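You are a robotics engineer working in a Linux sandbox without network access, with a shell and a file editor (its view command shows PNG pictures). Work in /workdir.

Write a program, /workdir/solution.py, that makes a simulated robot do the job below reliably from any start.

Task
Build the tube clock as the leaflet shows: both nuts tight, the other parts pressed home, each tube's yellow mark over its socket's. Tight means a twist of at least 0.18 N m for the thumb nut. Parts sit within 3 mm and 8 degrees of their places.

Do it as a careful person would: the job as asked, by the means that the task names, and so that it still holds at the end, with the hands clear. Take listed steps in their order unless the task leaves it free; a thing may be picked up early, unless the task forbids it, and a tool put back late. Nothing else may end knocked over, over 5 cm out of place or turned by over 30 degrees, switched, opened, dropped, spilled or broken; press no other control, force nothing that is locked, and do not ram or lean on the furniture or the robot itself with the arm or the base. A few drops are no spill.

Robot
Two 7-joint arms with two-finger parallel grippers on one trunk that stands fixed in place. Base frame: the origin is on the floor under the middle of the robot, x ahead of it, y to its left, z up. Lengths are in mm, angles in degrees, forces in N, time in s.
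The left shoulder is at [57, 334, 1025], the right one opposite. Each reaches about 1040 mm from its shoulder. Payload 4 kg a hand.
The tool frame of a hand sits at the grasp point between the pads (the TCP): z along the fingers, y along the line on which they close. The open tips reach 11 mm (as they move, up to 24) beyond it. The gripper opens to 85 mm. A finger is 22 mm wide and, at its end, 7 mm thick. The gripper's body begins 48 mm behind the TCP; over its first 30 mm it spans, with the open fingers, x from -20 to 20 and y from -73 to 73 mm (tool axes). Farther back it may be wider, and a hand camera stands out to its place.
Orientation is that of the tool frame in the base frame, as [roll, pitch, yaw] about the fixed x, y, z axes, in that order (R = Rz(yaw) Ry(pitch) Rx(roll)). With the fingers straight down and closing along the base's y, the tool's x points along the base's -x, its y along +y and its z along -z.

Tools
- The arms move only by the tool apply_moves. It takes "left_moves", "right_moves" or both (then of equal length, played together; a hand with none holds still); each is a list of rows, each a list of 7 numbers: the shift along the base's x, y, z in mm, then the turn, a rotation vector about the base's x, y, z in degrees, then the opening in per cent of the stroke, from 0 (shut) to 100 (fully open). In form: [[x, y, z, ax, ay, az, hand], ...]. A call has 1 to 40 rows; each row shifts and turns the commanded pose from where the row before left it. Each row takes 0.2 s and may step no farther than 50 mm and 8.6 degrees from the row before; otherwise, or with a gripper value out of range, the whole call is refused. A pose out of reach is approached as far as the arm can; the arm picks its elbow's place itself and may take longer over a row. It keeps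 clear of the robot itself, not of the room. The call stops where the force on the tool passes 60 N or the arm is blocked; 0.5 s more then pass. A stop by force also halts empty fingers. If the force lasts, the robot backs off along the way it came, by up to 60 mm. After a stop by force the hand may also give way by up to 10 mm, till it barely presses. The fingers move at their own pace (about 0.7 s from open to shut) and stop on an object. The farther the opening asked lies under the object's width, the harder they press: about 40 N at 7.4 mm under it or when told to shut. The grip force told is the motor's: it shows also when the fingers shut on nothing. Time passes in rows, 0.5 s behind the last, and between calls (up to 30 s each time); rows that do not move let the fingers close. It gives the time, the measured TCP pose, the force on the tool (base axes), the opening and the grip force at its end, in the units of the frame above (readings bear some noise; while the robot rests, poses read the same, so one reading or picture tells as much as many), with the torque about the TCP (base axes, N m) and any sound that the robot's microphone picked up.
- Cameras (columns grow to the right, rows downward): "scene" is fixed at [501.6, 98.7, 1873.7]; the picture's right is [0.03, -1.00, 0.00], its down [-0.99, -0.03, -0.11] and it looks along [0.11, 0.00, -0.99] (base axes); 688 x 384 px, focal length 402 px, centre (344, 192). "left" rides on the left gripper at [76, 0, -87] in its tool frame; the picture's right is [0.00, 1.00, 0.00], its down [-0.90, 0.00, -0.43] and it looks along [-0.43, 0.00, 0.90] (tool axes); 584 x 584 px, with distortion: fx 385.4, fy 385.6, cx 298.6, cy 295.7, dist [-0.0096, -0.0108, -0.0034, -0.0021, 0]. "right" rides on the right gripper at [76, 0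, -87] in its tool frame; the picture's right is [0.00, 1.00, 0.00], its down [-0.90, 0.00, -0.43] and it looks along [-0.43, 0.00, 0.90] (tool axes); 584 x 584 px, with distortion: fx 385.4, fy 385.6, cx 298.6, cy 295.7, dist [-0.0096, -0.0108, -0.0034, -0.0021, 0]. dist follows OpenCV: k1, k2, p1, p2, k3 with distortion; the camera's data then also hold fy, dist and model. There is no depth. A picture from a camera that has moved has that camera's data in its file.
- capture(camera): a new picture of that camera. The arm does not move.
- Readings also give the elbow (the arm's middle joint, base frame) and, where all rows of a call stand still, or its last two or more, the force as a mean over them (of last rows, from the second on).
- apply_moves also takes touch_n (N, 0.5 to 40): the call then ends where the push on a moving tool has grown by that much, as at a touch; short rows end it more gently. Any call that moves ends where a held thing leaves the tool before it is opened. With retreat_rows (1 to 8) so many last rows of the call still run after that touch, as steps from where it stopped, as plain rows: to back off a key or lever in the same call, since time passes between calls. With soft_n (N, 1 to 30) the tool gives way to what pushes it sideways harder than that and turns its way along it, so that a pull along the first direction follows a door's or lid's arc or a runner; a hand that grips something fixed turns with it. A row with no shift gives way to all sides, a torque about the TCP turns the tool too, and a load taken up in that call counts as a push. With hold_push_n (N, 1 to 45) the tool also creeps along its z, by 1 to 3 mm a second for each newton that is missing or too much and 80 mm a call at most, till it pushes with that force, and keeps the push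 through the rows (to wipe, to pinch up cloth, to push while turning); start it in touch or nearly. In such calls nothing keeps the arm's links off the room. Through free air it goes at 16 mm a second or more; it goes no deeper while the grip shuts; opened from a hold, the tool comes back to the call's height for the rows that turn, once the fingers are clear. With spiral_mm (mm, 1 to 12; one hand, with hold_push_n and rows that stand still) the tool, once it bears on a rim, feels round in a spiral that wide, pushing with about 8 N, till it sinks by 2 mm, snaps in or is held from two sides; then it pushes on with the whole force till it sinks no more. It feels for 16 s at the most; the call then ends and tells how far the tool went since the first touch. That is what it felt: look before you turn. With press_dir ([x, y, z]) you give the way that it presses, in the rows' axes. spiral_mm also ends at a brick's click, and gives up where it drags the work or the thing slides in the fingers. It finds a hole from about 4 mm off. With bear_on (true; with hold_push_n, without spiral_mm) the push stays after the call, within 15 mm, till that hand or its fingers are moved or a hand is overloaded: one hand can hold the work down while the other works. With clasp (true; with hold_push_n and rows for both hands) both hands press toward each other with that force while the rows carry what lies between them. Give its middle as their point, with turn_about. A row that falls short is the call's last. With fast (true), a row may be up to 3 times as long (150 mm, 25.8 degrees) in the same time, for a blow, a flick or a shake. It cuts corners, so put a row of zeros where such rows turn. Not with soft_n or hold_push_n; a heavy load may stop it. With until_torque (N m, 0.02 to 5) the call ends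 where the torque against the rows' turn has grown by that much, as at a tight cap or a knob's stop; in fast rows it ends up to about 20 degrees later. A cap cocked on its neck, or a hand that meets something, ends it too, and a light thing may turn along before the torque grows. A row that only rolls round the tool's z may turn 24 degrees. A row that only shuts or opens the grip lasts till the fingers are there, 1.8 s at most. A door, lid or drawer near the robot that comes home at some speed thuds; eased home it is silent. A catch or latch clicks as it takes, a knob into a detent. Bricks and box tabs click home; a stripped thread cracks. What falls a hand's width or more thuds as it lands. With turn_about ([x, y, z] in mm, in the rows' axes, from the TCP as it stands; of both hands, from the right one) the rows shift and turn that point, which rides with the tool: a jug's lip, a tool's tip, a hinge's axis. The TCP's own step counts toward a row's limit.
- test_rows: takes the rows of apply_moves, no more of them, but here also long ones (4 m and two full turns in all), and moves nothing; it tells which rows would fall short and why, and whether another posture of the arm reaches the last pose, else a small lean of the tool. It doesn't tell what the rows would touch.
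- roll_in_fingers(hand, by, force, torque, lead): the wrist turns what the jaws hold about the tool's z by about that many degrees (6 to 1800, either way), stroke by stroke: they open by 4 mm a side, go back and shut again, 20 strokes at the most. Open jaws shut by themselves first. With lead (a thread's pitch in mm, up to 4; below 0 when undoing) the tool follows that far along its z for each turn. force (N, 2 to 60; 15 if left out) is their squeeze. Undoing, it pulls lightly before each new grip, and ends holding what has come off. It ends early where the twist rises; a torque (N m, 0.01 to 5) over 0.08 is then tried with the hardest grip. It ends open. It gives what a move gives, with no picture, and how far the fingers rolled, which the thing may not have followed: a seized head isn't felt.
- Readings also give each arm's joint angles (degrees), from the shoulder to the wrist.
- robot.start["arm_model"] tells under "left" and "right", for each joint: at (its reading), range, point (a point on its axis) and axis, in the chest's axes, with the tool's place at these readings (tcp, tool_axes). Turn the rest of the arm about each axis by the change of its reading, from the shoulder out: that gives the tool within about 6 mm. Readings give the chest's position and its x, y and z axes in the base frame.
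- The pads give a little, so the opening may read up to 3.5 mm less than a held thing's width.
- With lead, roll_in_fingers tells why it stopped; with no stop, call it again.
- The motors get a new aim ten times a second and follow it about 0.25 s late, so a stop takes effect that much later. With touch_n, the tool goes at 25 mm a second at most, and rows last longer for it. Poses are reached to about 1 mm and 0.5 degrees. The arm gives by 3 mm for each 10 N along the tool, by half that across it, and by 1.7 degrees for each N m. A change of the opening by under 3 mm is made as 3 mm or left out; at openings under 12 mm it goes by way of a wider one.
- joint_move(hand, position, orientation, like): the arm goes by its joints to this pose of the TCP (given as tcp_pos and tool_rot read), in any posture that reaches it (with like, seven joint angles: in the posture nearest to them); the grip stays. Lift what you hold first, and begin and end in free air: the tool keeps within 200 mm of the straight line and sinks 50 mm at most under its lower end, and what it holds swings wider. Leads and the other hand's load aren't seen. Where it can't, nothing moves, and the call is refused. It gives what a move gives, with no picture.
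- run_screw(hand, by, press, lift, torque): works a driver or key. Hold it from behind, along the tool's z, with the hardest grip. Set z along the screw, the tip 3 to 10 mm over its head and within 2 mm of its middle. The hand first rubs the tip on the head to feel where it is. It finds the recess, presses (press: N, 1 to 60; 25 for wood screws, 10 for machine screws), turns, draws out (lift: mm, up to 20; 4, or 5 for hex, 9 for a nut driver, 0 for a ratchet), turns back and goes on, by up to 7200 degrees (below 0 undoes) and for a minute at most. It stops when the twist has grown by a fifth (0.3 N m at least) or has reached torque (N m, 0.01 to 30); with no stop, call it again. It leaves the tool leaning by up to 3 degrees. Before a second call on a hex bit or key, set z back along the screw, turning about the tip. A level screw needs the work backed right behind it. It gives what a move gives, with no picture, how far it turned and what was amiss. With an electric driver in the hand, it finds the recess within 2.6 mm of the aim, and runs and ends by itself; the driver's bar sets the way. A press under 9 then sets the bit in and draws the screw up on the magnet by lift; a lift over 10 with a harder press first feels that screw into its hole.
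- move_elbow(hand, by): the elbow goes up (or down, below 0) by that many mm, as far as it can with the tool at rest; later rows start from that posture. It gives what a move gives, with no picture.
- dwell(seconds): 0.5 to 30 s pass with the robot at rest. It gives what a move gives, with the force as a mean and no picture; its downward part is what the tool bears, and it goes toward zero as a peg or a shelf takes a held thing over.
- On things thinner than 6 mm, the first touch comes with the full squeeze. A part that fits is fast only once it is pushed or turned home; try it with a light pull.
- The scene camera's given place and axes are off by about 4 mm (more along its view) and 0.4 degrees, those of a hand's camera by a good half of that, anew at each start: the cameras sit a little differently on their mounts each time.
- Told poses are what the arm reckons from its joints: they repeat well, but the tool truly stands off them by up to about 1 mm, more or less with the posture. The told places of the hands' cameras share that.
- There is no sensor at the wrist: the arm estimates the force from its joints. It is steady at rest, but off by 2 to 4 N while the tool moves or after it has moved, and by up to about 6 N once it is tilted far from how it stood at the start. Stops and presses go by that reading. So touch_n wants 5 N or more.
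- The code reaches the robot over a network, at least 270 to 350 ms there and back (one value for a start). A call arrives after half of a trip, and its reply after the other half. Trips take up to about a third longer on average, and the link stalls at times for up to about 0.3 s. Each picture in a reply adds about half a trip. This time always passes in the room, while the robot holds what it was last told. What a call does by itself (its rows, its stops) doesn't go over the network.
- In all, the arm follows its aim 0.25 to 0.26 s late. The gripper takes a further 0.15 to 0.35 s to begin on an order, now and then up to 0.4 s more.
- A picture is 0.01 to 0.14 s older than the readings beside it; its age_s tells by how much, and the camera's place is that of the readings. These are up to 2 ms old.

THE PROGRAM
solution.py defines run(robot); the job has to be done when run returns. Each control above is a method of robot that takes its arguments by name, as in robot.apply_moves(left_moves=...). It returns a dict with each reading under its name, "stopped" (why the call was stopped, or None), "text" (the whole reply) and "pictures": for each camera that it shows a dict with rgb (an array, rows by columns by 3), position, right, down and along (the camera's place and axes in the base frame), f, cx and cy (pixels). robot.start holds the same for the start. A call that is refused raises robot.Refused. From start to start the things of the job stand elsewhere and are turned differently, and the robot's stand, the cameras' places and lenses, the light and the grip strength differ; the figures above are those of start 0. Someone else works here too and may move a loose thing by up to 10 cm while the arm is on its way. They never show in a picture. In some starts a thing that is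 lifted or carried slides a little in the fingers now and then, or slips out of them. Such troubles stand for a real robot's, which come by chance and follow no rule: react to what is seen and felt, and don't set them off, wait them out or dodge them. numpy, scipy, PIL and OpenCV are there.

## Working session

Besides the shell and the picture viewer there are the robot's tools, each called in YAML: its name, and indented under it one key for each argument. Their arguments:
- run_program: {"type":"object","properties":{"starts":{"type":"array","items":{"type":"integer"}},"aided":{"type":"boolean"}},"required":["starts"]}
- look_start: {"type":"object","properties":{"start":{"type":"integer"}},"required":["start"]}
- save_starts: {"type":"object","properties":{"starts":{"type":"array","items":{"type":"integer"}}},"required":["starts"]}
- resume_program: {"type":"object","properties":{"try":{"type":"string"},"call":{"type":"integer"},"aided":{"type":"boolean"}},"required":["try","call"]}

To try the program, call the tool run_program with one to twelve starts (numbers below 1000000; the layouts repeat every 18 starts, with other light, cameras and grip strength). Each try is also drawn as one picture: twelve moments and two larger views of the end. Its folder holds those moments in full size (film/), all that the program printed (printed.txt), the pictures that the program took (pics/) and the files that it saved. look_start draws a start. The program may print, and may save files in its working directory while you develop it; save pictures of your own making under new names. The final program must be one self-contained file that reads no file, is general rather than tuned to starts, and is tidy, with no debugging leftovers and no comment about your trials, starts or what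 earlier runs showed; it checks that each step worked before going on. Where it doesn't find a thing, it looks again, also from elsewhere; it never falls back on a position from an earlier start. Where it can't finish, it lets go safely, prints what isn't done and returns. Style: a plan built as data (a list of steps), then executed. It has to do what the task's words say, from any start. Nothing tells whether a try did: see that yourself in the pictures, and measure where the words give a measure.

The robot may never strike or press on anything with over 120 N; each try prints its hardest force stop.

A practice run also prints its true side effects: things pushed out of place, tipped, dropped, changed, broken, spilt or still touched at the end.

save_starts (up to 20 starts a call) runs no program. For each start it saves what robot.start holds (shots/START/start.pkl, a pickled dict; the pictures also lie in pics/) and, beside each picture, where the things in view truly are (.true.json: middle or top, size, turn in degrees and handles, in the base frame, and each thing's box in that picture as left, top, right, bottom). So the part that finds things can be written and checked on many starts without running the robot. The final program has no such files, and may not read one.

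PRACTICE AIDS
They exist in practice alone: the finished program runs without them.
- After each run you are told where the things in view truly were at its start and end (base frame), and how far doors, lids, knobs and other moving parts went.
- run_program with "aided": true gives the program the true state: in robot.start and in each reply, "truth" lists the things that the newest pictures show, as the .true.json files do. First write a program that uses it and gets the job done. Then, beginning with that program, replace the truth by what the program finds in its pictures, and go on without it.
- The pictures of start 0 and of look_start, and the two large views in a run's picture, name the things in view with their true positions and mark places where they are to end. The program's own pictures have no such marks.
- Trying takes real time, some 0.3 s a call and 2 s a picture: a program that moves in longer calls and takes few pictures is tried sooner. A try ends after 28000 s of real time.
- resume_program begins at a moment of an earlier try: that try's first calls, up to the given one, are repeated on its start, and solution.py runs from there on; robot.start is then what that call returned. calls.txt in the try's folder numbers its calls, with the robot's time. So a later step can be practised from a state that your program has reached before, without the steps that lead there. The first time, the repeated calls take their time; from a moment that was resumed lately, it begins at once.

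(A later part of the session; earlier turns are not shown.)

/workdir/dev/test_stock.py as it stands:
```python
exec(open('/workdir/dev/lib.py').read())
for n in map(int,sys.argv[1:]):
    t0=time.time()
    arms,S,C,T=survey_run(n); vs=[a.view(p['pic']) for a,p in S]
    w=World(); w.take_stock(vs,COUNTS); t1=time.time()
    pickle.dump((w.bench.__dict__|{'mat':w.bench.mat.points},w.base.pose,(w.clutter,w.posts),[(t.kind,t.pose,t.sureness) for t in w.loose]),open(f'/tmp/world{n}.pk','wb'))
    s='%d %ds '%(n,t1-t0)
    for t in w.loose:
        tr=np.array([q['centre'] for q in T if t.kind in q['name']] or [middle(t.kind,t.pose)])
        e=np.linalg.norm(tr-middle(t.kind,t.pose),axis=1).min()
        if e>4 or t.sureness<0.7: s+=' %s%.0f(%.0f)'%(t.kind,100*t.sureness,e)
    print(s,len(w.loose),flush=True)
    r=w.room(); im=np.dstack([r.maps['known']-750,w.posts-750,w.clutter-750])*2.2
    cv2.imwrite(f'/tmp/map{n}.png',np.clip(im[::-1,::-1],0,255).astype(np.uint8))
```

View /workdir/pics/a.png

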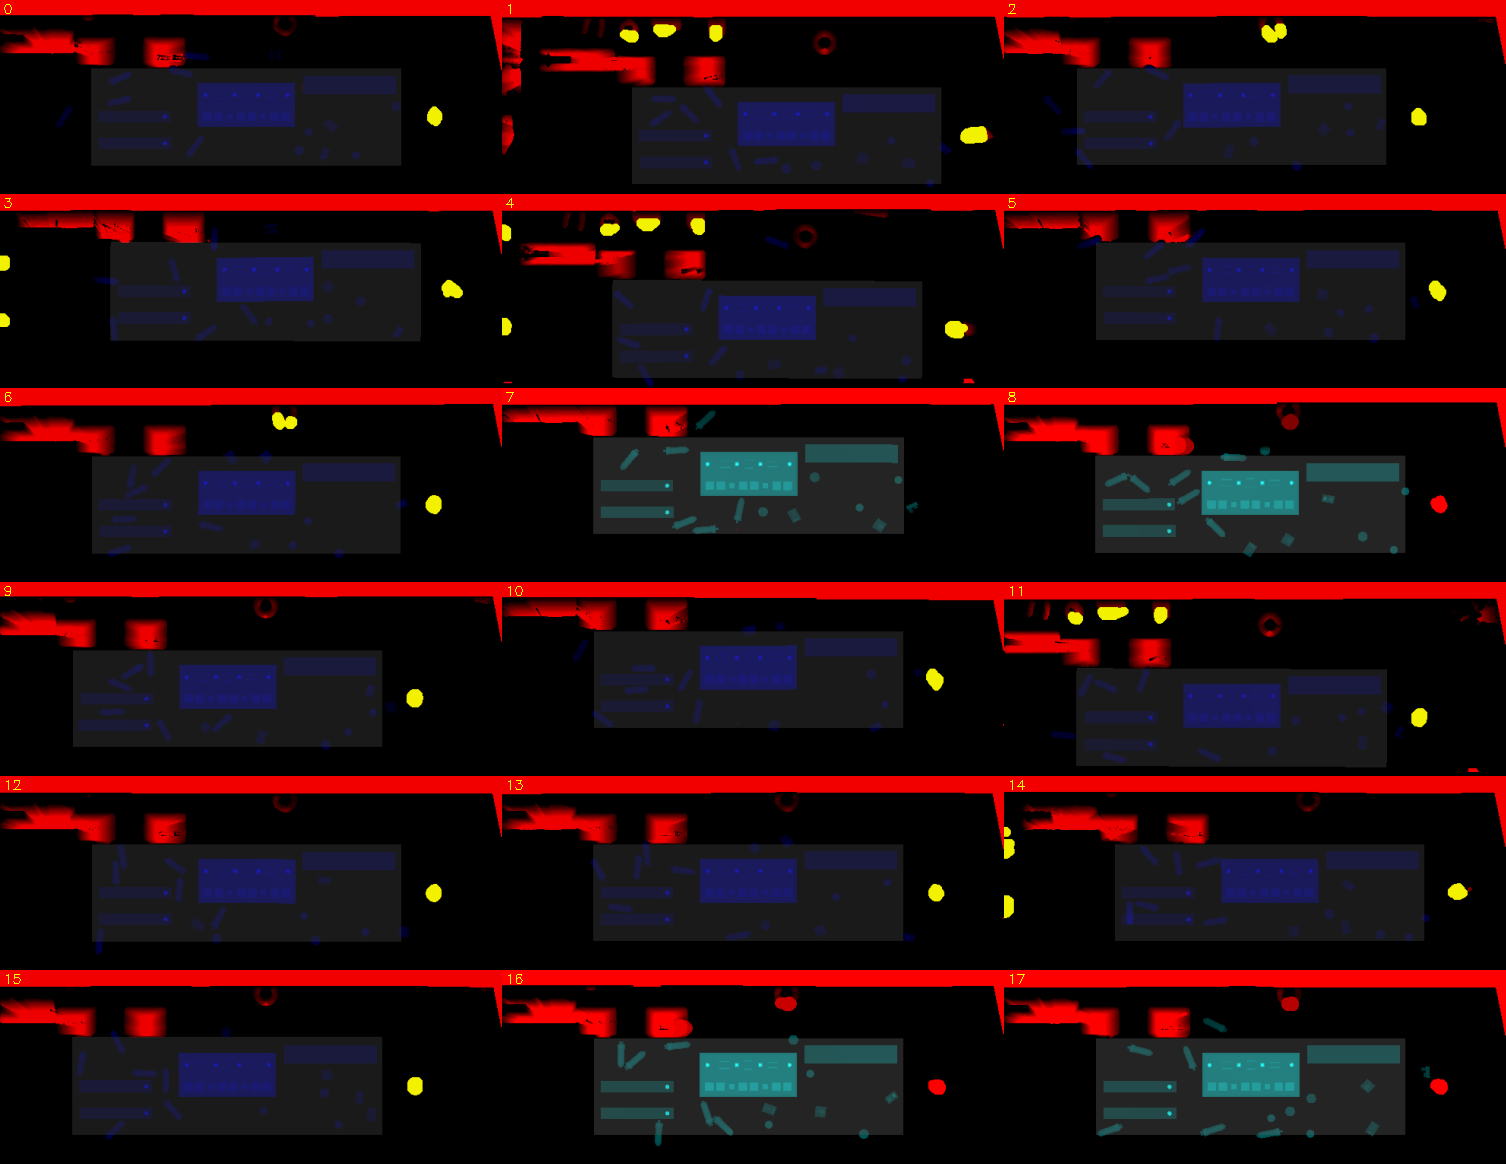

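```bash
cd /workdir; export OMP_NUM_THREADS=1 OPENBLAS_NUM_THREADS=1; sleep 45; cat /tmp/sa.txt | tail -2; python3 dev/test_stock.py 34 35; (python3 dev/test_route.py 18 19 20 21 22 23 24 25 26 > /tmp/ra.txt 2>&1 &); python3 dev/test_route.py 27 28 29 30 31 32 33 34 35 > /tmp/rb.txt 2>&1; sleep 15; cat /tmp/ra.txt /tmp/rb.txt | grep -v '^ *0$'
```

```text
24 66s  timer95(5) 18
25 70s  18
34 90s  tube68(4) 18
35 76s  18
0 30  dr5:R0_ ti12:R19>L_ . . . . . . . . . . . tu7:L15>R/0 tu16:L15g>R>L/0 tu19:L15g>R^>L/0 
1 36  . . po10:R22_ . . . . . . . . . tu7:L15>R/0 tu9:L1>R^>L/0 tu8:L3>R>L^/0 tu9:L1>R^>L/7 
2 31  . . po2:R8/8 . . . . . . . . . tu8:L2p>R/7 tu9:L3>R^>L/0 tu12:L15>R/0 tu19:L16>R>L/0 
3 29  dr7:R28>L/0 ti7:R8_ . . nu5:R2_ . . kn3:R4g/7 . . . . . . tu7:L23>R^/0 tu9:L1>R>L/15 
4 31  . . . . . . . . . . . . . . tu17:L1e~ tu22:L1PINCH~ 
5 25  . ti5:R15/15 po11:R19g>L/15 . . . . . . . . tu9:L16>R>L/0 tu11:L1g>R>L^/0 tu19:L31e~ tu20:L0G>R>L^/0 tu24:L15g>R/0 
6 39  dr3:L8/15 ti7:L15g_ . . . . . . . . . . . . tu16:R15e~ tu16:L0e>R>L/0 
7 17  . ti4:R15/15 po42:R16~ . nu5:R5_ nu8:L18g_ kn2:R15/15 . . . . . . tu8:L1gp>R/0 tu13:L15>R/0 tu19:L29>R>L/8 
8 22  . . . . nu5:R2_ nu19:L23_ . . . . . . . . tu9:L1>R>L/0 tu35:L17e>R^>L/0 
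9 32  . ti6:R7_ . . . . . . . . . tu7:L7>R/15 . tu9:L0>R^>L/0 tu9:R0>L^>R/0 tu16:L0e~ 
10 24  dr6:L20_ . . . nu5:R1_ nu21:R21G_ kn2:R15/15 kn14:R14~ . . . . . tu9:L15>R/0 tu10:L0Gp>R/0 tu17:L3e>R>L/7 
11 29  . ti5:R0_ po7:R30>L/0 . . . . . . . . . . . tu8:L0>R^>L/0 tu20:L0G>R^>L/0 
12 27  . ti7:R6_ po5:R1_ . . . . . . . . . . . . tu7:L15>R/0 
13 29  dr9:R23_ . . . . nu6:L7_ . . . . . . . tu9:L1>R^>L/0 tu9:L2g>R^>L/0 tu22:L1PINCH~ 
14 30  . . . . . . . . . . . . . tu8:L3>R>L/0 tu14:L15G>R>L^/7 tu22:L0PINCH~ 
15 23  dr5:R0_ ti5:R1_ . . . nu18:L19_ . . . . . . tu7:L30>R/15 tu7:L29>R/7 tu16:L15e~ tu17:L15>R/0 
16 34  dr3:L1G/0 . . . nu5:R5_ nu5:R13_ . . . . . . . tu9:L11>R>L/0 . tu21:L3e>R^>L/0 
17 23  dr2:L8/7 . po18:R30g~ . . . . . . . . . . tu9:L2g>R^>L/0 tu11:L15>R^>L/0 tu22:L15>R>L/0 
```

```bash
cd /workdir; ls; ls dev dev/src; wc dev/src/*; cat solution.py
```

```text
dev
pics
runs
shots
solution.py
start0
states
dev:
__pycache__
all.sh
ba.py
brief.sh
exp.py
lib.py
m.py
show.py
src
src_026
src_029
src_old1
src_old2
stub.py
t_base1.py
t_base2.py
t_base3.py
t_base4.py
t_hard.py
t_post.py
t_slide.py
t_slide2.py
t_spin.py
t_spin2.py
t_spin3.py
t_vant.py
test_find.py
test_route.py
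test_stock.py
troubles.sh
view_fail.py
x.py

dev/src:
0_head.py
a_geo.py
b_shapes.py
c_view.py
d_fit.py
d_look.py
e_kit.py
f_arm.py
g_find.py
h_plan.py
h_steps.py
i_world.py
j_job.py
    13     30    233 dev/src/0_head.py
    76    221   1812 dev/src/a_geo.py
    93    554   4601 dev/src/b_shapes.py
    87    541   4439 dev/src/c_view.py
   103    796   5389 dev/src/d_fit.py
   150   1093   9160 dev/src/d_look.py
    89    615   4907 dev/src/e_kit.py
   194   1140  10020 dev/src/f_arm.py
   284   2139  16812 dev/src/g_find.py
   392   3135  23472 dev/src/h_plan.py
    12    138    984 dev/src/h_steps.py
   121    792   6604 dev/src/i_world.py
   559   3141  29496 dev/src/j_job.py
  2173  14335 117929 total
exec(open('/workdir/dev/exp.py').read())
def run(robot): drive(robot)
```

```bash
cd /workdir; cat dev/exp.py; cat dev/src/j_job.py
```

```text
exec(open('/workdir/dev/lib.py').read())
import traceback,builtins,shutil
LOG=open('log.txt','a')
def log(*a): builtins.print(*a,file=LOG,flush=True)
class Abort(Exception): pass
CAP=dict(t=None,n=0,secs=2400,troubles=3)
def print(*a):
    log('  #',*a)
    if ': ' in str(a[0]):
        CAP['n']+=1
        if CAP['n']>CAP['troubles']: CAP['n']=0; raise Abort('troubles')
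def down(yaw=0,tilt=0): return downward(yaw,tilt)
class Spy:
    """logs every call"""
    def __init__(s,robot,n=0): s.robot=robot; s.start=robot.start; s.Refused=robot.Refused; s.n=n; s.truth=robot.start.get('truth'); s.last=robot.start; s.mute=False
    def __getattr__(s,name):
        def f(**k):
            if CAP['t'] and time.time()-CAP['t']>CAP['secs']: CAP['t']=None; raise Abort('time')
            s.n+=1
            try: r=getattr(s.robot,name)(**k)
            except s.Refused as e: log(s.n,name,'REFUSED',e); s.n-=1; raise
            if name=='capture':
                s.truth=r.get('truth'); h=k['camera']; s.shot=s.n
                pickle.dump({'pic':r['pictures'][h],'hand':h,'truth':s.truth,'w':s.last.get(h+'_width')},open('c%03d.pkl'%s.n,'wb')); return r
            if name=='test_rows': log(s.n,'test',r['text'][:300]); return r
            s.last=r; h=k.get('hand') or ('left' if 'left_moves' in k else 'right')
            o={a:b for a,b in k.items() if not a.endswith('_moves') and a not in('hand','like','orientation','position')}
            log(s.n,name[:5],h[0],*(['%s=%s'%(a,np.round(b,2).tolist()) for a,b in o.items()]),r[h+'_tcp_pos'],'F',r[h+'_contact_force'],*(['M',r[h+'_torque']] if o else []),'w',r[h+'_width'],round(r[h+'_gripper_force']),'J',np.round(r[h+'_joint angles']).astype(int).tolist()[2:],'t',round(r['t']))
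            for l in r['text'].split('\n'):
                if l and not l.startswith(('left_','right_','t:','chest','right joints','left joints')): log('    >',l.replace("; the commanded pose now lies on the row's line, as far along as the tool got",'').replace('the force on the tool changed by as much as was asked','TOUCH')[:260])
            return r
        return f
def save(name,v,items,**k):
    try: cv2.imwrite(name+'.png',overlay(v,items,**k))
    except Exception as e: log('nosave',e)
def wrap(cls,name):
    def deco(g):
        f=getattr(cls,name); setattr(cls,name,lambda self,*a,**k: g(f,self,*a,**k))
    return deco
SPY=[None]
def note(*a):
    with open('notes.pk','ab') as f: pickle.dump((SPY[0].shot,*a),f)
def truth_of(kind,T):
    c=middle(kind,T); ts=[t for t in SPY[0].truth or [] if kind in t['name']]
    if not ts: return ''
    t=min(ts,key=lambda t:np.linalg.norm(t['centre']-c)); return 'err %s tilt %s/%.0f'%((c-t['centre']).round(1),t['tilt'],angle(T[:3,2],UP))+(' yaw %s/%.0f'%(t.get('yaw'),heading(T)) if kind in('tube',*MODULES) else '')
@wrap(Arm,'look')
def _(f,arm):
    v=f(arm); v.n=SPY[0].shot; return v
@wrap(Job,'see_grasp')
def _(f,job,arm,*views):
    g=arm.grasp; t=time.time(); r=f(job,arm,*views); T=views[0].tool@arm.grasp; note('grasp',arm.part.kind,g,arm.grasp,[(v.n,v.T) for v in views])
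    log('  grasp',[v.n for v in views],gap(g,arm.grasp).round(1),np.round(r,2),truth_of(arm.part.kind,T),'%.0fs'%(time.time()-t))
    for v in views: save('o%03dg'%v.n,v,[(arm.part.shape,T)],size=380,pad=30)
    return r
@wrap(Job,'views_of_seat')
def _(f,job,arm,step,T,watched):
    vs=f(job,arm,step,T,watched); note('seat',step.name,T,job.world.base.pose,[(v.n,v.T) for v in vs])
    if watched: log('  watch',*([vs[1].n,gap(vs[1].tool@arm.partner.mount,vs[1].T).round(1)] if len(vs)>1 else ['LOST']))
    return vs
@wrap(Job,'post_watch')
def _(f,job,arm,step,T,tools):
    r=f(job,arm,step,T,tools); e=(arm.partner.pose@MOUNT)[:3,3]-T[:3,3]; log('  post',r,'az %.0f dip %.0f far %.0f'%(np.degrees(np.arctan2(-e[1],-e[0])),90-angle(e,UP),np.linalg.norm(e))); return r
@wrap(Job,'see_base')
def _(f,job,arm,view,*a,**k):
    g=job.world.base.pose; r=f(job,arm,view,*a,**k); B=job.world.base.pose
    log('  base',SPY[0].shot,gap(g,B)[[0,1,2,5]].round(1),np.round(r,2),B[:3,3].round(1),[t['centre'][:2] for t in SPY[0].truth or [] if 'base' in t['name']]); note('base',B); save('o%03db'%SPY[0].shot,view,[(SHAPES['base'],B)],box=(0,0,584,584),s=1.2); return r
@wrap(World,'locate')
def _(f,w,thing,views,radius):
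    g=thing.pose; t=time.time(); T,s=f(w,thing,views,radius); note('locate',thing.kind,g,T,s,radius,len(views))
    log('  locate',SPY[0].shot,thing.kind,radius,gap(g,T).round(1),round(s,2),truth_of(thing.kind,T),'%.0fs'%(time.time()-t)); save('o%03dl'%SPY[0].shot,views[-1],[(thing.shape,T)],size=380,pad=30); return T,s
@wrap(Route,'pick')
def _(f,r,*a,**k):
    t=time.time(); p=f(r,*a,**k); log('  pick',round(p.cost,1),*([p.arm.name,'tilt %.0f'%tilt(p.tool),'w',r.holds.widths[p.hold],'gape',p.gape,'flaw %.1f'%r.holds.flaws[p.hold]] if p.arm else []),'%.0fs'%(time.time()-t)); return p
@wrap(Route,'next_move')
def _(f,r,*a,**k):
    m=f(r,*a,**k); log('  move',m[0]); return m
def dump(job,tag):
    w=job.world
    if not w.base: return
    st=dict(arms=[{k:(v if k!='part' else v and (v.kind,v.pose)) for k,v in a.__dict__.items() if k not in('robot','partner')} for a in job.arms],
            world={k:v for k,v in w.__dict__.items() if k not in('bench','loose','seated','base','bumps')},bumps=[([s.points for s in sh.solids],T) for sh,T in w.bumps],base=w.base.pose,bench=w.bench.__dict__|{'mat':w.bench.mat.points},
            loose=[(t.kind,t.pose,t.sureness) for t in w.loose],seated={s.name:v for s,v in w.seated.items()},fast=[s.name for s in job.fast],n=SPY[0].n,t=SPY[0].last['t'],start=SPY[0].start)
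    pickle.dump(st,open('s%03d.pk'%SPY[0].n,'wb')); log('== state',SPY[0].n,tag,'real %.0f'%(time.time()-T0))
    d='/workdir/states'; os.makedirs(d,exist_ok=True); shutil.copy('s%03d.pk'%SPY[0].n,d+'/%s.pk'%key(SPY[0].last))
@wrap(Job,'survey')
def _(f,job):
    f(job); dump(job,'survey'); log('  stock',*['%s%s%.2f'%(t.kind[:2],middle(t.kind,t.pose)[:2].astype(int),t.sureness) for t in job.world.loose])
def key(r): return '%.1f_%.0f_%.0f'%(r['t'],r['left_tcp_pos'][0]*10,r['right_tcp_pos'][0]*10)
def begin(robot):
    if robot.start['t']==0:
        SPY[0]=Spy(robot); pickle.dump(robot.start,open('start.pkl','wb')); return Job(SPY[0])
    me=np.array(key(robot.start).split('_'),float); f=min(glob.glob('/workdir/states/*.pk'),key=lambda f:(np.abs(np.array(os.path.basename(f)[:-3].split('_'),float)-me)@(1,.3,.3),-os.path.getmtime(f))); log('resume',f,me)
    st=pickle.load(open(f,'rb')); SPY[0]=Spy(robot,st['n']); return restore(st,SPY[0])
T0=time.time()
def drive(robot,plan=None):
    job=begin(robot); bad=[]
    for step in plan or PLAN:
        if step in job.fast: continue
        dump(job,step.name); CAP.update(t=time.time(),n=0)
        try: job.carry_out(step)
        except Exception as e:
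            log(traceback.format_exc()); bad.append(step.name+' '+repr(e)[:70]); CAP['t']=None
            try: job.finish()
            except Exception as e: log(traceback.format_exc()); bad.append('FINISH '+repr(e)[:70]); break
            if len(bad)>2 or not job.world.base or step.kind=='plate': break
    CAP['t']=None
    try: job.finish()
    except Exception as e: log(traceback.format_exc()); bad.append('FINISH '+repr(e)[:70])
    log('== end',bad,'real %.0f'%(time.time()-T0)); builtins.print(bad or 'ALL','real %.0f'%(time.time()-T0))
# ---------------------------------------------------------------- doing the job

HOVER, DOWN, NUT_TORQUE, BASE_PLAY, ATTEMPTS = 45.0, [0, 0, -1], 0.27, 40.0, 9
SURVEY = {"right": (-60, -220, -380, -530), "left": (70, 230, 390, 550)}


class Job:
    def __init__(self, robot):
        self.world, self.arms, self.fast = World(), [Arm(robot, "left"), Arm(robot, "right")], set()
        for arm, partner in zip(self.arms, self.arms[::-1]):
            arm.partner = partner

    # ------------------------------------------------------------ getting about

    def outline(self, arm):
        """Points on the hand and on what it holds."""
        points = [*hand_points(round(max(arm.opening, arm.width)))]
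        if arm.part:
            low, high = arm.part.shape.corners.min(0), arm.part.shape.corners.max(0)
            points.append(put(arm.grasp, skin((low + high) / 2, (high - low) / 2, 15)))
        return np.vstack(points)

    def path(self, arm, goal):
        """Poses up, across and down to the goal, no higher than they must be; and whether they keep off the other hand."""
        def apart(poses):
            return hands_apart(arm.partner.pose, arm.partner.width, np.array(poses), max(arm.opening, arm.width)).min()
        step, points, least = 28 if arm.part else ROW_MM, self.outline(arm), min(apart([arm.pose, goal]), 30) - 4
        room, poses = self.world.room() if self.world.base else None, None
        for level in np.arange(min(arm.pose[2, 3], goal[2, 3]), 1100, 15).tolist() + [1100]:
            start = arm.within_reach(raised(arm.pose, level))
            across = [arm.within_reach(T) for T in (start, *arm.wound(start, raised(goal, level), step))]
            if level == 1100 or room is None or room.headroom(np.array(across), points, 22).min() > 12:
                up = between(arm.pose, start, 20) if not small(gap(arm.pose, start), 1, 1) else []
                down = between(across[-1], goal, 20) if not small(gap(across[-1], goal), 0.1, 0.1) else []
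                poses = up + across[0 if up else 1:] + (across[-1:] + down if down else [])
                if apart(poses) > least:
                    return poses, True
        return poses, False

    def travel(self, arm, goal):
        """Takes the hand to the goal; by way of its berth if its posture doesn't let it go straight."""
        for again in (False, True):
            arrived = arm.follow(self.path(arm, goal)[0])
            self.check_hold(arm)
            if arrived:
                return
            if again or arm.stopped:
                arm.balked.append(goal)
            if arm.stopped:
                raise Trouble(f"the {arm.name} arm was stopped on its way: {arm.stopped}")
            arm.go(arm.within_reach(raised(arm.pose, SWING_LEVEL)))
            arm.swing(arm.berth)
            if goal is arm.berth:
                return self.check_hold(arm)
        raise Trouble(f"the {arm.name} arm can't get there")

    def park(self, arm):
        if not arm.parked():
            self.travel(arm, arm.berth)
        if np.abs(arm.posture(arm.berth)[0] - arm.joints).max() > 130:
            arm.swing(arm.berth)

    def clear_over(self, arm, T):
        """The pose, raised until the hand is well clear of all things, and within reach."""
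        lack = 8 - self.world.room().headroom(T[None], self.outline(arm), 8)[0]
        return arm.within_reach(shift(z=max(lack, 0)) @ T)

    def gripping(self, arm, width):
        return width - 4.5 < arm.width < width + 3

    def lose(self, kind, T, why):
        """Notes that a part has got away near this pose, to be looked for."""
        self.world.loose.append(Thing(kind, shift(z=MAT_Z - T[2, 3]) @ T, 0.0))
        raise Trouble(why)

    def check_hold(self, arm):
        if arm.part and not self.gripping(arm, arm.held):
            kind, arm.part = arm.part.kind, None
            arm.stay(4)
            self.lose(kind, arm.measured @ arm.grasp, f"the {kind} isn't in the {arm.name} hand as it should be")

    # ------------------------------------------------------------ looking

    def survey(self):
        """Looks over the whole bench with both hands."""
        views, tool = [], downward(0, 10)
        for arm in self.arms[::-1]:
            self.park(arm.partner)
            self.park(arm)
            arm.opening, pictures = 0 if arm.part else STROKE, []
            for x, y in [(580, y) for y in SURVEY[arm.name][::-1]] + [(770, y) for y in SURVEY[arm.name]]:
                self.travel(arm, shift(*(x, y, 1060) - (tool @ MOUNT)[:3, 3]) @ tool)
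                pictures.append(arm.picture())
            if arm.mount is MOUNT:
                arm.calibrate(pictures)
            views += [arm.view(picture) for picture in pictures]
        taken = collections.Counter(part.kind for part in (*self.world.seated, *(arm.part for arm in self.arms)) if part)
        self.world.take_stock(views, {kind: count - taken[kind] for kind, count in COUNTS.items()})

    def seek(self, thing, radius=135):
        """Looks from above for a thing; tells whether it was found within the radius of its last place."""
        place, views = middle(thing.kind, thing.pose), []
        arm = min(self.arms, key=lambda arm: (arm.part is not None, -arm.side * place[1]))
        self.park(arm.partner)
        arm.opening = STROKE
        for aside in (-45, 45):
            tool = downward(0, 20)
            eye = (max(place[0] - 20, 500), place[1] + aside, 1010 + 50 * (thing.kind == "base"))
            self.travel(arm, self.clear_over(arm, shift(*eye - (tool @ MOUNT)[:3, 3]) @ tool))
            views.append(arm.look())
        thing.pose, thing.sureness = self.world.locate(thing, views, radius)
        return thing.sureness > 0.55

    def see_grasp(self, arm, *views):
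        """Measures how the part lies between the fingers, from the hand's own picture and maybe one by the other hand."""
        for view in views[1:]:
            view.screens.append((hand_hull(arm.width), views[0].tool))
        T, sureness, arm.part.hints = held_pose(arm.part.kind, views[0].tool @ arm.grasp, views[0].tool, views, arm.part.hints)
        arm.grasp = inv(views[0].tool) @ T
        return sureness

    def see_base(self, arm, view):
        """Measures where the base stands."""
        base, offsets = self.world.base, lattice(*[np.arange(-6, 6.1, 0.75)] * 2, [0])
        screens = [(arm.part.shape, view.tool @ arm.grasp)] if arm.part else []
        T = shift(*base.pose[:2, 3], MAT_Z) @ turn("z", heading(base.pose))
        T[:3, 3] += offsets[(edge_sweep(base.shape, T, view, offsets) - 0.01 * (offsets ** 2).sum(1)).argmax()]
        T, met = fit_edges(base.shape, T, [view], firmness([3, 3, 0.1, 0.02, 0.02, 1]), (6, 4, 3, 2, 2), 1.0, screens)
        if met < 0.35:
            base.sureness = 0.0
            raise Trouble("the base isn't where it was")
        base.pose = T
        return met

    def post_watch(self, arm, step, T, tools):
        """Brings the other hand to where it sees the step's part at T; tells whether there is such a place."""
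        watcher, world = arm.partner, self.world
        watcher.opening = STROKE
        base = world.assembly(step), world.base.pose
        for place in vantages(watcher, step.kind, T, tools, arm.held, base, world.room())[:6]:
            poses, clear = self.path(watcher, place)
            if clear:
                watcher.follow(poses)
                return small(gap(watcher.measured, place), 30, 10)
        return False

    def views_of_seat(self, arm, step, T, watched):
        """The hand's picture of the step's part at T, and the watching hand's, which is set right by the base's edges."""
< truncated lines 259-384 >
...rasp(giver, *views)
        goal = giver.pose @ giver.grasp @ tool
        fits = np.isfinite(route.passing(inv(giver.grasp), giver.held, [hold], 0.0)[0] + taker.strain(goal))
        if not (fits and small(gap(place @ tool, goal), 25, 30) and in_free_air(self.world.room(), goal, width, 15)):
            taker.go(taker.pose @ shift(z=-60), 20)
            return giver
        taker.opening = width + GAPE
        if taker.go(goal @ shift(z=-30), 10):
            taker.go(goal, 5, touch_n=8)
        if small(gap(taker.measured, goal), 2.5, 3):
            taker.grip(0)
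        if taker.opening or not self.gripping(taker, width):
            taker.grip(width + GAPE)
            taker.go(taker.pose @ shift(z=-110), 15)
            self.check_hold(giver)
            raise Trouble(f"the hands can't pass the {part.kind}")
        taker.part, taker.held, taker.flaw, taker.grasp = part, width, route.holds.flaws[hold], inv(tool)
        giver.part = None
        giver.grip(giver.held + GAPE)
        giver.go(giver.pose @ shift(z=-55), 12)
        self.check_hold(taker)
        self.see_grasp(taker, taker.look(), giver.look())
        giver.go(giver.pose @ shift(z=-30), 15)
        self.park(giver)
        return taker

    def free_spot(self, arm, way, route):
        """Where on the mat the held part can be laid in this attitude, and be taken again by the arm that needs it."""
        world, part = self.world, arm.part
        room, grid = world.room(), world.bench.grid[::12, ::12].reshape(-1, 2)
        free = ndimage.distance_transform_edt(np.abs(room.maps["all"] - MAT_Z) < 2, CELL)[::12, ::12].ravel()
        way = shift(*-middle(part.kind, way)[:2]) @ way
        far = np.linalg.norm(grid - (arm.pose[:2, 3] + (580, arm.side * 150)) / 2, axis=1) / 200 + np.maximum(60 - free, 0) / 8
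        if route:
            above = np.array([shift(*place, MAT_Z + 20) @ downward() for place in grid])
            strains = {other: np.minimum(other.strain(above, 2), 6) for other in self.arms}
            far += strains[arm] + np.min([strains[other] + min(route.upright[other], 20) for other in self.arms], 0)
        spots = best(np.where(free > min(part.shape.radius, 40) + 10, far, np.inf), 30)
        poses = np.array([shift(*grid[k], MAT_Z) @ turn("z", yaw) @ way for k in spots for yaw in ALL_ROUND]).reshape(-1, 4, 4)
        tools = shift(z=2) @ poses @ inv(arm.grasp)
        cost = np.repeat(far[spots], len(ALL_ROUND)) + np.abs(arm.posture(tools)[0][:, 6] - arm.joints[6]) / 900
        cost += reach_cost(arm, room, tools, np.full(len(poses), arm.held), GAPE, 60)
        some = best(cost, 8)
        if not len(some):
            raise Trouble(f"there is no place to lay the {part.kind} down")
        return poses[min(some, key=lambda k: cost[k] + (min(route.pick(poses[k], room).cost, 99) if route else 0))]

    def lay_down(self, arm, way, route=None):
        """Lays the held part on the mat in this attitude, or the plate back on its supports; gives the thing."""
        part = arm.part
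        spot = part.pose if part.kind == "plate" else self.free_spot(arm, way, route)
        self.park(arm.partner)
        self.travel(arm, shift(z=15) @ spot @ inv(arm.grasp))
        self.see_grasp(arm, arm.look())
        arm.go(shift(z=6) @ spot @ inv(arm.grasp), 6, touch_n=8)
        arm.go(shift(z=-4) @ spot @ inv(arm.grasp), 1.5, touch_n=5)
        self.check_hold(arm)
        part.pose = spot
        self.world.loose.append(part)
        self.let_go(arm, RELEASE + 3)
        return part

    # ------------------------------------------------------------ seating

    def height(self, arm, step):
        """How far the held part is above its seat."""
        return (inv(self.world.seat(step)) @ arm.measured @ arm.grasp)[2, 3]

    def enter(self, arm, step, spin):
        """Brings the part by sight into the mouth of its seat; tells whether the other hand is watching."""
        def part(height, twist=0):
            return self.world.seat(step) @ shift(z=step.entry + height) @ spin @ turn("z", twist)

        def tool(height, twist=0):
            return part(height, twist) @ inv(arm.grasp)
        planned, stops = tool(0), [10, 4]
        self.park(arm.partner)
        self.travel(arm, self.clear_over(arm, tool(20)))
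        watched = self.post_watch(arm, step, part(6), [tool(6), tool(-step.entry), arm.pose])
        for twist in (0, 6, -6) if step.kind == "tube" else (0, 0, 0):
            for stop in stops + [4, 4]:
                views = self.views_of_seat(arm, step, arm.pose @ arm.grasp, watched)
                self.check_hold(arm)
                self.see_grasp(arm, *views)
                if not small(gap(planned, tool(0)), 14, 12):
                    raise Trouble(f"the {step.kind} has shifted in the fingers")
                if small(gap(arm.pose, tool(4, twist)), 2, 1.5):
                    break
                arm.go(tool(stop, twist), 6, touch_n=10)
                self.check_hold(arm)
            over, arm.snapped, stops = tool(2, twist), False, [4]
            arm.follow(between(arm.pose, over, 1.5) + between(over, tool(-step.entry - 4, twist), 1), touch_n=7)
            print("touch", gap(self.world.seat(step) @ spin, arm.measured @ arm.grasp).round(1))
            if self.height(arm, step) > step.catch + 2 and not arm.snapped:
                arm.stay(2, hold_push_n=10, press_dir=DOWN, spiral_mm=2)
                print("spiral", gap(self.world.seat(step) @ spin, arm.measured @ arm.grasp).round(1))
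            self.check_hold(arm)
            if self.height(arm, step) < step.catch + min((step.entry - step.catch) / 2, 3.5) or arm.snapped:
                return watched
            arm.go(shift(z=step.entry + 14 - self.height(arm, step)) @ arm.pose, 3)
        raise Trouble(f"the {step.kind} doesn't go in")

    def press(self, arm, step):
        """Pushes the held part until it snaps home; tells whether it did."""
        if not arm.snapped:
            arm.stay(4, hold_push_n=32, press_dir=DOWN)
            print("pushed", self.height(arm, step).round(1))
        return arm.snapped

    def press_on_top(self, arm, step):
        """Pushes a part home on its top with the shut fingers; tells whether it snapped or was down already."""
        world, arm.opening, arm.snapped = self.world, 0, False
        corners = SHAPES[step.kind].corners
        top = put(world.seat(step), (0, 0, corners[:, 2].max() + tip_depth(0)))
        tools = np.array([shift(*top) @ downward(yaw, lean) for yaw in ALL_ROUND for lean in (0, 7, -7, 14, -14)])
        cost = reach_cost(arm, world.room(step=step), tools, np.zeros(len(tools)), 0, 20)
        tool = tools[(cost + np.linalg.norm(tools[:, :3, :3] - arm.pose[:3, :3], axis=(1, 2))).argmin()]
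        self.travel(arm, shift(z=step.entry + 6) @ tool)
        felt = not arm.go(shift(z=-4) @ tool, 1, touch_n=7)
        if felt:
            arm.stay(4, hold_push_n=38, press_dir=DOWN)
        down = felt and arm.measured[2, 3] < tool[2, 3] + 0.5
        arm.go(shift(z=25) @ arm.pose, 8)
        arm.grip(40)
        return arm.snapped or down

    def lay(self, arm, step):
        """Beds the plate on its posts, and draws the base nearer by it if a nut would be out of reach."""
        arm.stay(3, hold_push_n=8, press_dir=DOWN)
        if self.height(arm, step) > 2:
            arm.go(shift(z=step.entry + 10) @ arm.pose, 3)
            raise Trouble("the plate doesn't lie on its posts")
        base = self.world.base
        limit, arm.pose = base.pose[0, 3] - BASE_PLAY, shift(z=-2) @ arm.pose
        for wanted in (12, 17, 17):
            nuts = np.array([self.world.seat(step) @ shift(z=35) @ downward() for step in PLAN if step.fit == "screw"])
            spare = np.max([arm.posture(nuts)[1] for arm in self.arms], 0).min()
            if spare > wanted or base.pose[0, 3] < limit + 4:
                break
            self.park(arm.partner)
            start = arm.measured
            arm.go(shift(-min(24 - spare, base.pose[0, 3] - limit), 0, start[2, 3] - arm.pose[2, 3]) @ arm.pose, 2)
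            base.pose[:2, 3] += (arm.measured - start)[:2, 3]
        arm.go(arm.measured, 2)
        return True

    def roll(self, arm, **how):
        """Turns a nut on its stud for a while, with open fingers set well down round it; gives the degrees turned."""
        if arm.width > NUT_WIDTH + 4:
            level = MAT_Z + PLATE_TOP + 5 + tip_depth(NUT_WIDTH)
            arm.opening = arm.width
            arm.go(shift(z=level - arm.pose[2, 3]) @ arm.pose, 2, touch_n=10)
        turned = arm.command("roll_in_fingers", force=20, **how)["fingers rolled"]
        print("rolled", turned, (arm.pose[2, 3] - tip_depth(NUT_WIDTH) - MAT_Z - PLATE_TOP).round(1))
        return turned

    def unscrew(self, arm):
        """Turns a nut off its stud."""
        self.park(arm.partner)
        arm.command("roll_in_fingers", by=-90, force=45)
        for _ in range(5):
            self.roll(arm, by=-1800, lead=-1.0)
            if arm.stopped:
                return

    def screw(self, arm, step):
        """Runs the nut down its stud, then tightens it; tells whether it got tight, and not before it was down."""
        self.park(arm.partner)
        turned = 0
        for _ in range(7):
            turned += self.roll(arm, by=1800, lead=1.0, torque=NUT_TORQUE)
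            if arm.stopped:
                slipped = re.search(r"at about ([\d.]+) N m", arm.stopped)
                if "torque asked for" in arm.stopped or slipped and float(slipped[1]) > 0.8 * NUT_TORQUE:
                    return turned > 1200
                if not slipped:
                    break
        return False

    def sits(self, arm, step, watched):
        """Whether the pictures show the step's part in its place, and a tube with its mark to the front."""
        world, spin = self.world, self.world.seated[step]
        views = self.views_of_seat(arm, step, world.seat(step) @ spin, watched)
        T, screens = world.seat(step) @ spin, [(world.assembly(step), world.base.pose)]
        seen, _ = fit_edges(SHAPES[step.kind], T, views, firmness([1, 1, 1.5, 1, 1, 1]), (5, 4, 3, 2, 2), 0.7, screens)
        sureness = merit(step.kind, seen, views, 0.3, screens)
        print("confirm", gap(T, seen).round(1), round(sureness, 2), *([gap(T, spun(seen, views)[0])[5].round(), spun(seen, views)[1].round()] if step.kind == "tube" else []), step in self.fast)
        if step.kind == "tube":
            marked, area, _ = spun(seen, views)
            if area < 6 or not small(gap(T, marked), 3, 30):
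                return False
        return sureness > (0.1 if step in self.fast else 0.5 if step.kind == "nut" else 0.25) and small(gap(T, seen), 3, 8)

    def confirm(self, arm, step, watched=None):
        """Checks that the step's part sits: from where the hands are, then from other sides. If not, it counts as loose."""
        if watched is not None and self.sits(arm, step, watched):
            return
        for arm in (arm, arm.partner):
            self.park(arm.partner)
            if self.post_watch(arm.partner, step, self.world.seat(step), [arm.partner.pose]) and self.sits(arm, step, False):
                return
        self.unseat(step, f"the {step.kind} isn't in its place")

    def unseat(self, step, why):
        T = self.world.seat(step) @ self.world.seated.pop(step)
        self.fast.discard(step)
        self.world.rebuild()
        self.world.loose.append(Thing(step.kind, T, 0.0))
        raise Trouble(why)

    def bring(self, step):
        """Gets a part of the step's kind into a hold from which it can be seated; gives the arm and the part's turn."""
        def planned():
            return Route(self.arms, step.kind, self.world.seat(step), self.world.room(*self.world.strays(step.kind), step=step), laid)
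        laid = 0
        route = planned()
        for _ in range(8):
            arm = next((arm for arm in self.arms if arm.part), None) or self.fetch(route)
            move, detail = route.next_move(arm, inv(arm.grasp), arm.held, arm.flaw)
            if move == "seat":
                return arm, detail
            if move == "pass":
                self.hand_over(arm, route, detail)
            else:
                laid += 1
                route = planned()
                self.seek(self.lay_down(arm, detail, route))
        raise Trouble(f"no hold was found in which to seat the {step.kind}")

    def install(self, step):
        """Seats a part of the step's kind, makes it fast and checks it."""
        world = self.world
        arm, watched = min(self.arms, key=lambda arm: -arm.side * world.seat(step)[1, 3]), None
        if step not in world.seated:
            arm, spin = self.bring(step)
            watched = self.enter(arm, step, spin)
            if getattr(self, step.fit)(arm, step):
                self.fast.add(step)
            world.seated[step] = spin
            world.rebuild()
            self.let_go(arm, RELEASE)
        self.confirm(arm, step, watched)
        if step not in self.fast:
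            self.park(arm.partner)
            if step.fit != "press" or not self.press_on_top(arm, step):
                self.unseat(step, f"the {step.kind} isn't fast")
            self.fast.add(step)
            self.confirm(arm, step)
        self.park(arm.partner)

    def recover(self, step):
        """Takes the empty hands out of the way and finds again what has got away."""
        for arm in (arm for arm in self.arms if not arm.part):
            arm.go(self.clear_over(arm, shift(z=10) @ arm.pose), 10)
            arm.opening = STROKE
        for arm in sorted(self.arms, key=lambda arm: -tilt(arm.pose)):
            if not arm.part:
                self.park(arm)
        world = self.world
        lost = [thing for thing in (world.base, *world.loose) if not thing.sureness]
        at_hand = step in world.seated or any(thing and thing.kind == step.kind for thing in (*world.loose, *(arm.part for arm in self.arms)))
        if not at_hand or not all(self.seek(thing) for thing in lost):
            self.survey()

    def carry_out(self, step):
        """Does a step of the plan, trying again after each trouble."""
        troubled = False
        for _ in range(ATTEMPTS):
            try:
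                if not self.world.base:
                    self.survey()
                elif troubled:
                    self.recover(step)
                return self.install(step)
            except Trouble as trouble:
                print(f"{step.name}: {trouble}")
                troubled = True
        raise Trouble(f"the {step.name} couldn't be fitted")

    def finish(self):
        """Lays down what a hand still holds and takes both hands clear."""
        for arm in 2 * sorted(self.arms, key=lambda arm: arm.part is not None):
            with contextlib.suppress(Trouble):
                if arm.part:
                    self.lay_down(arm, anyhow(arm))
                self.park(arm)
```

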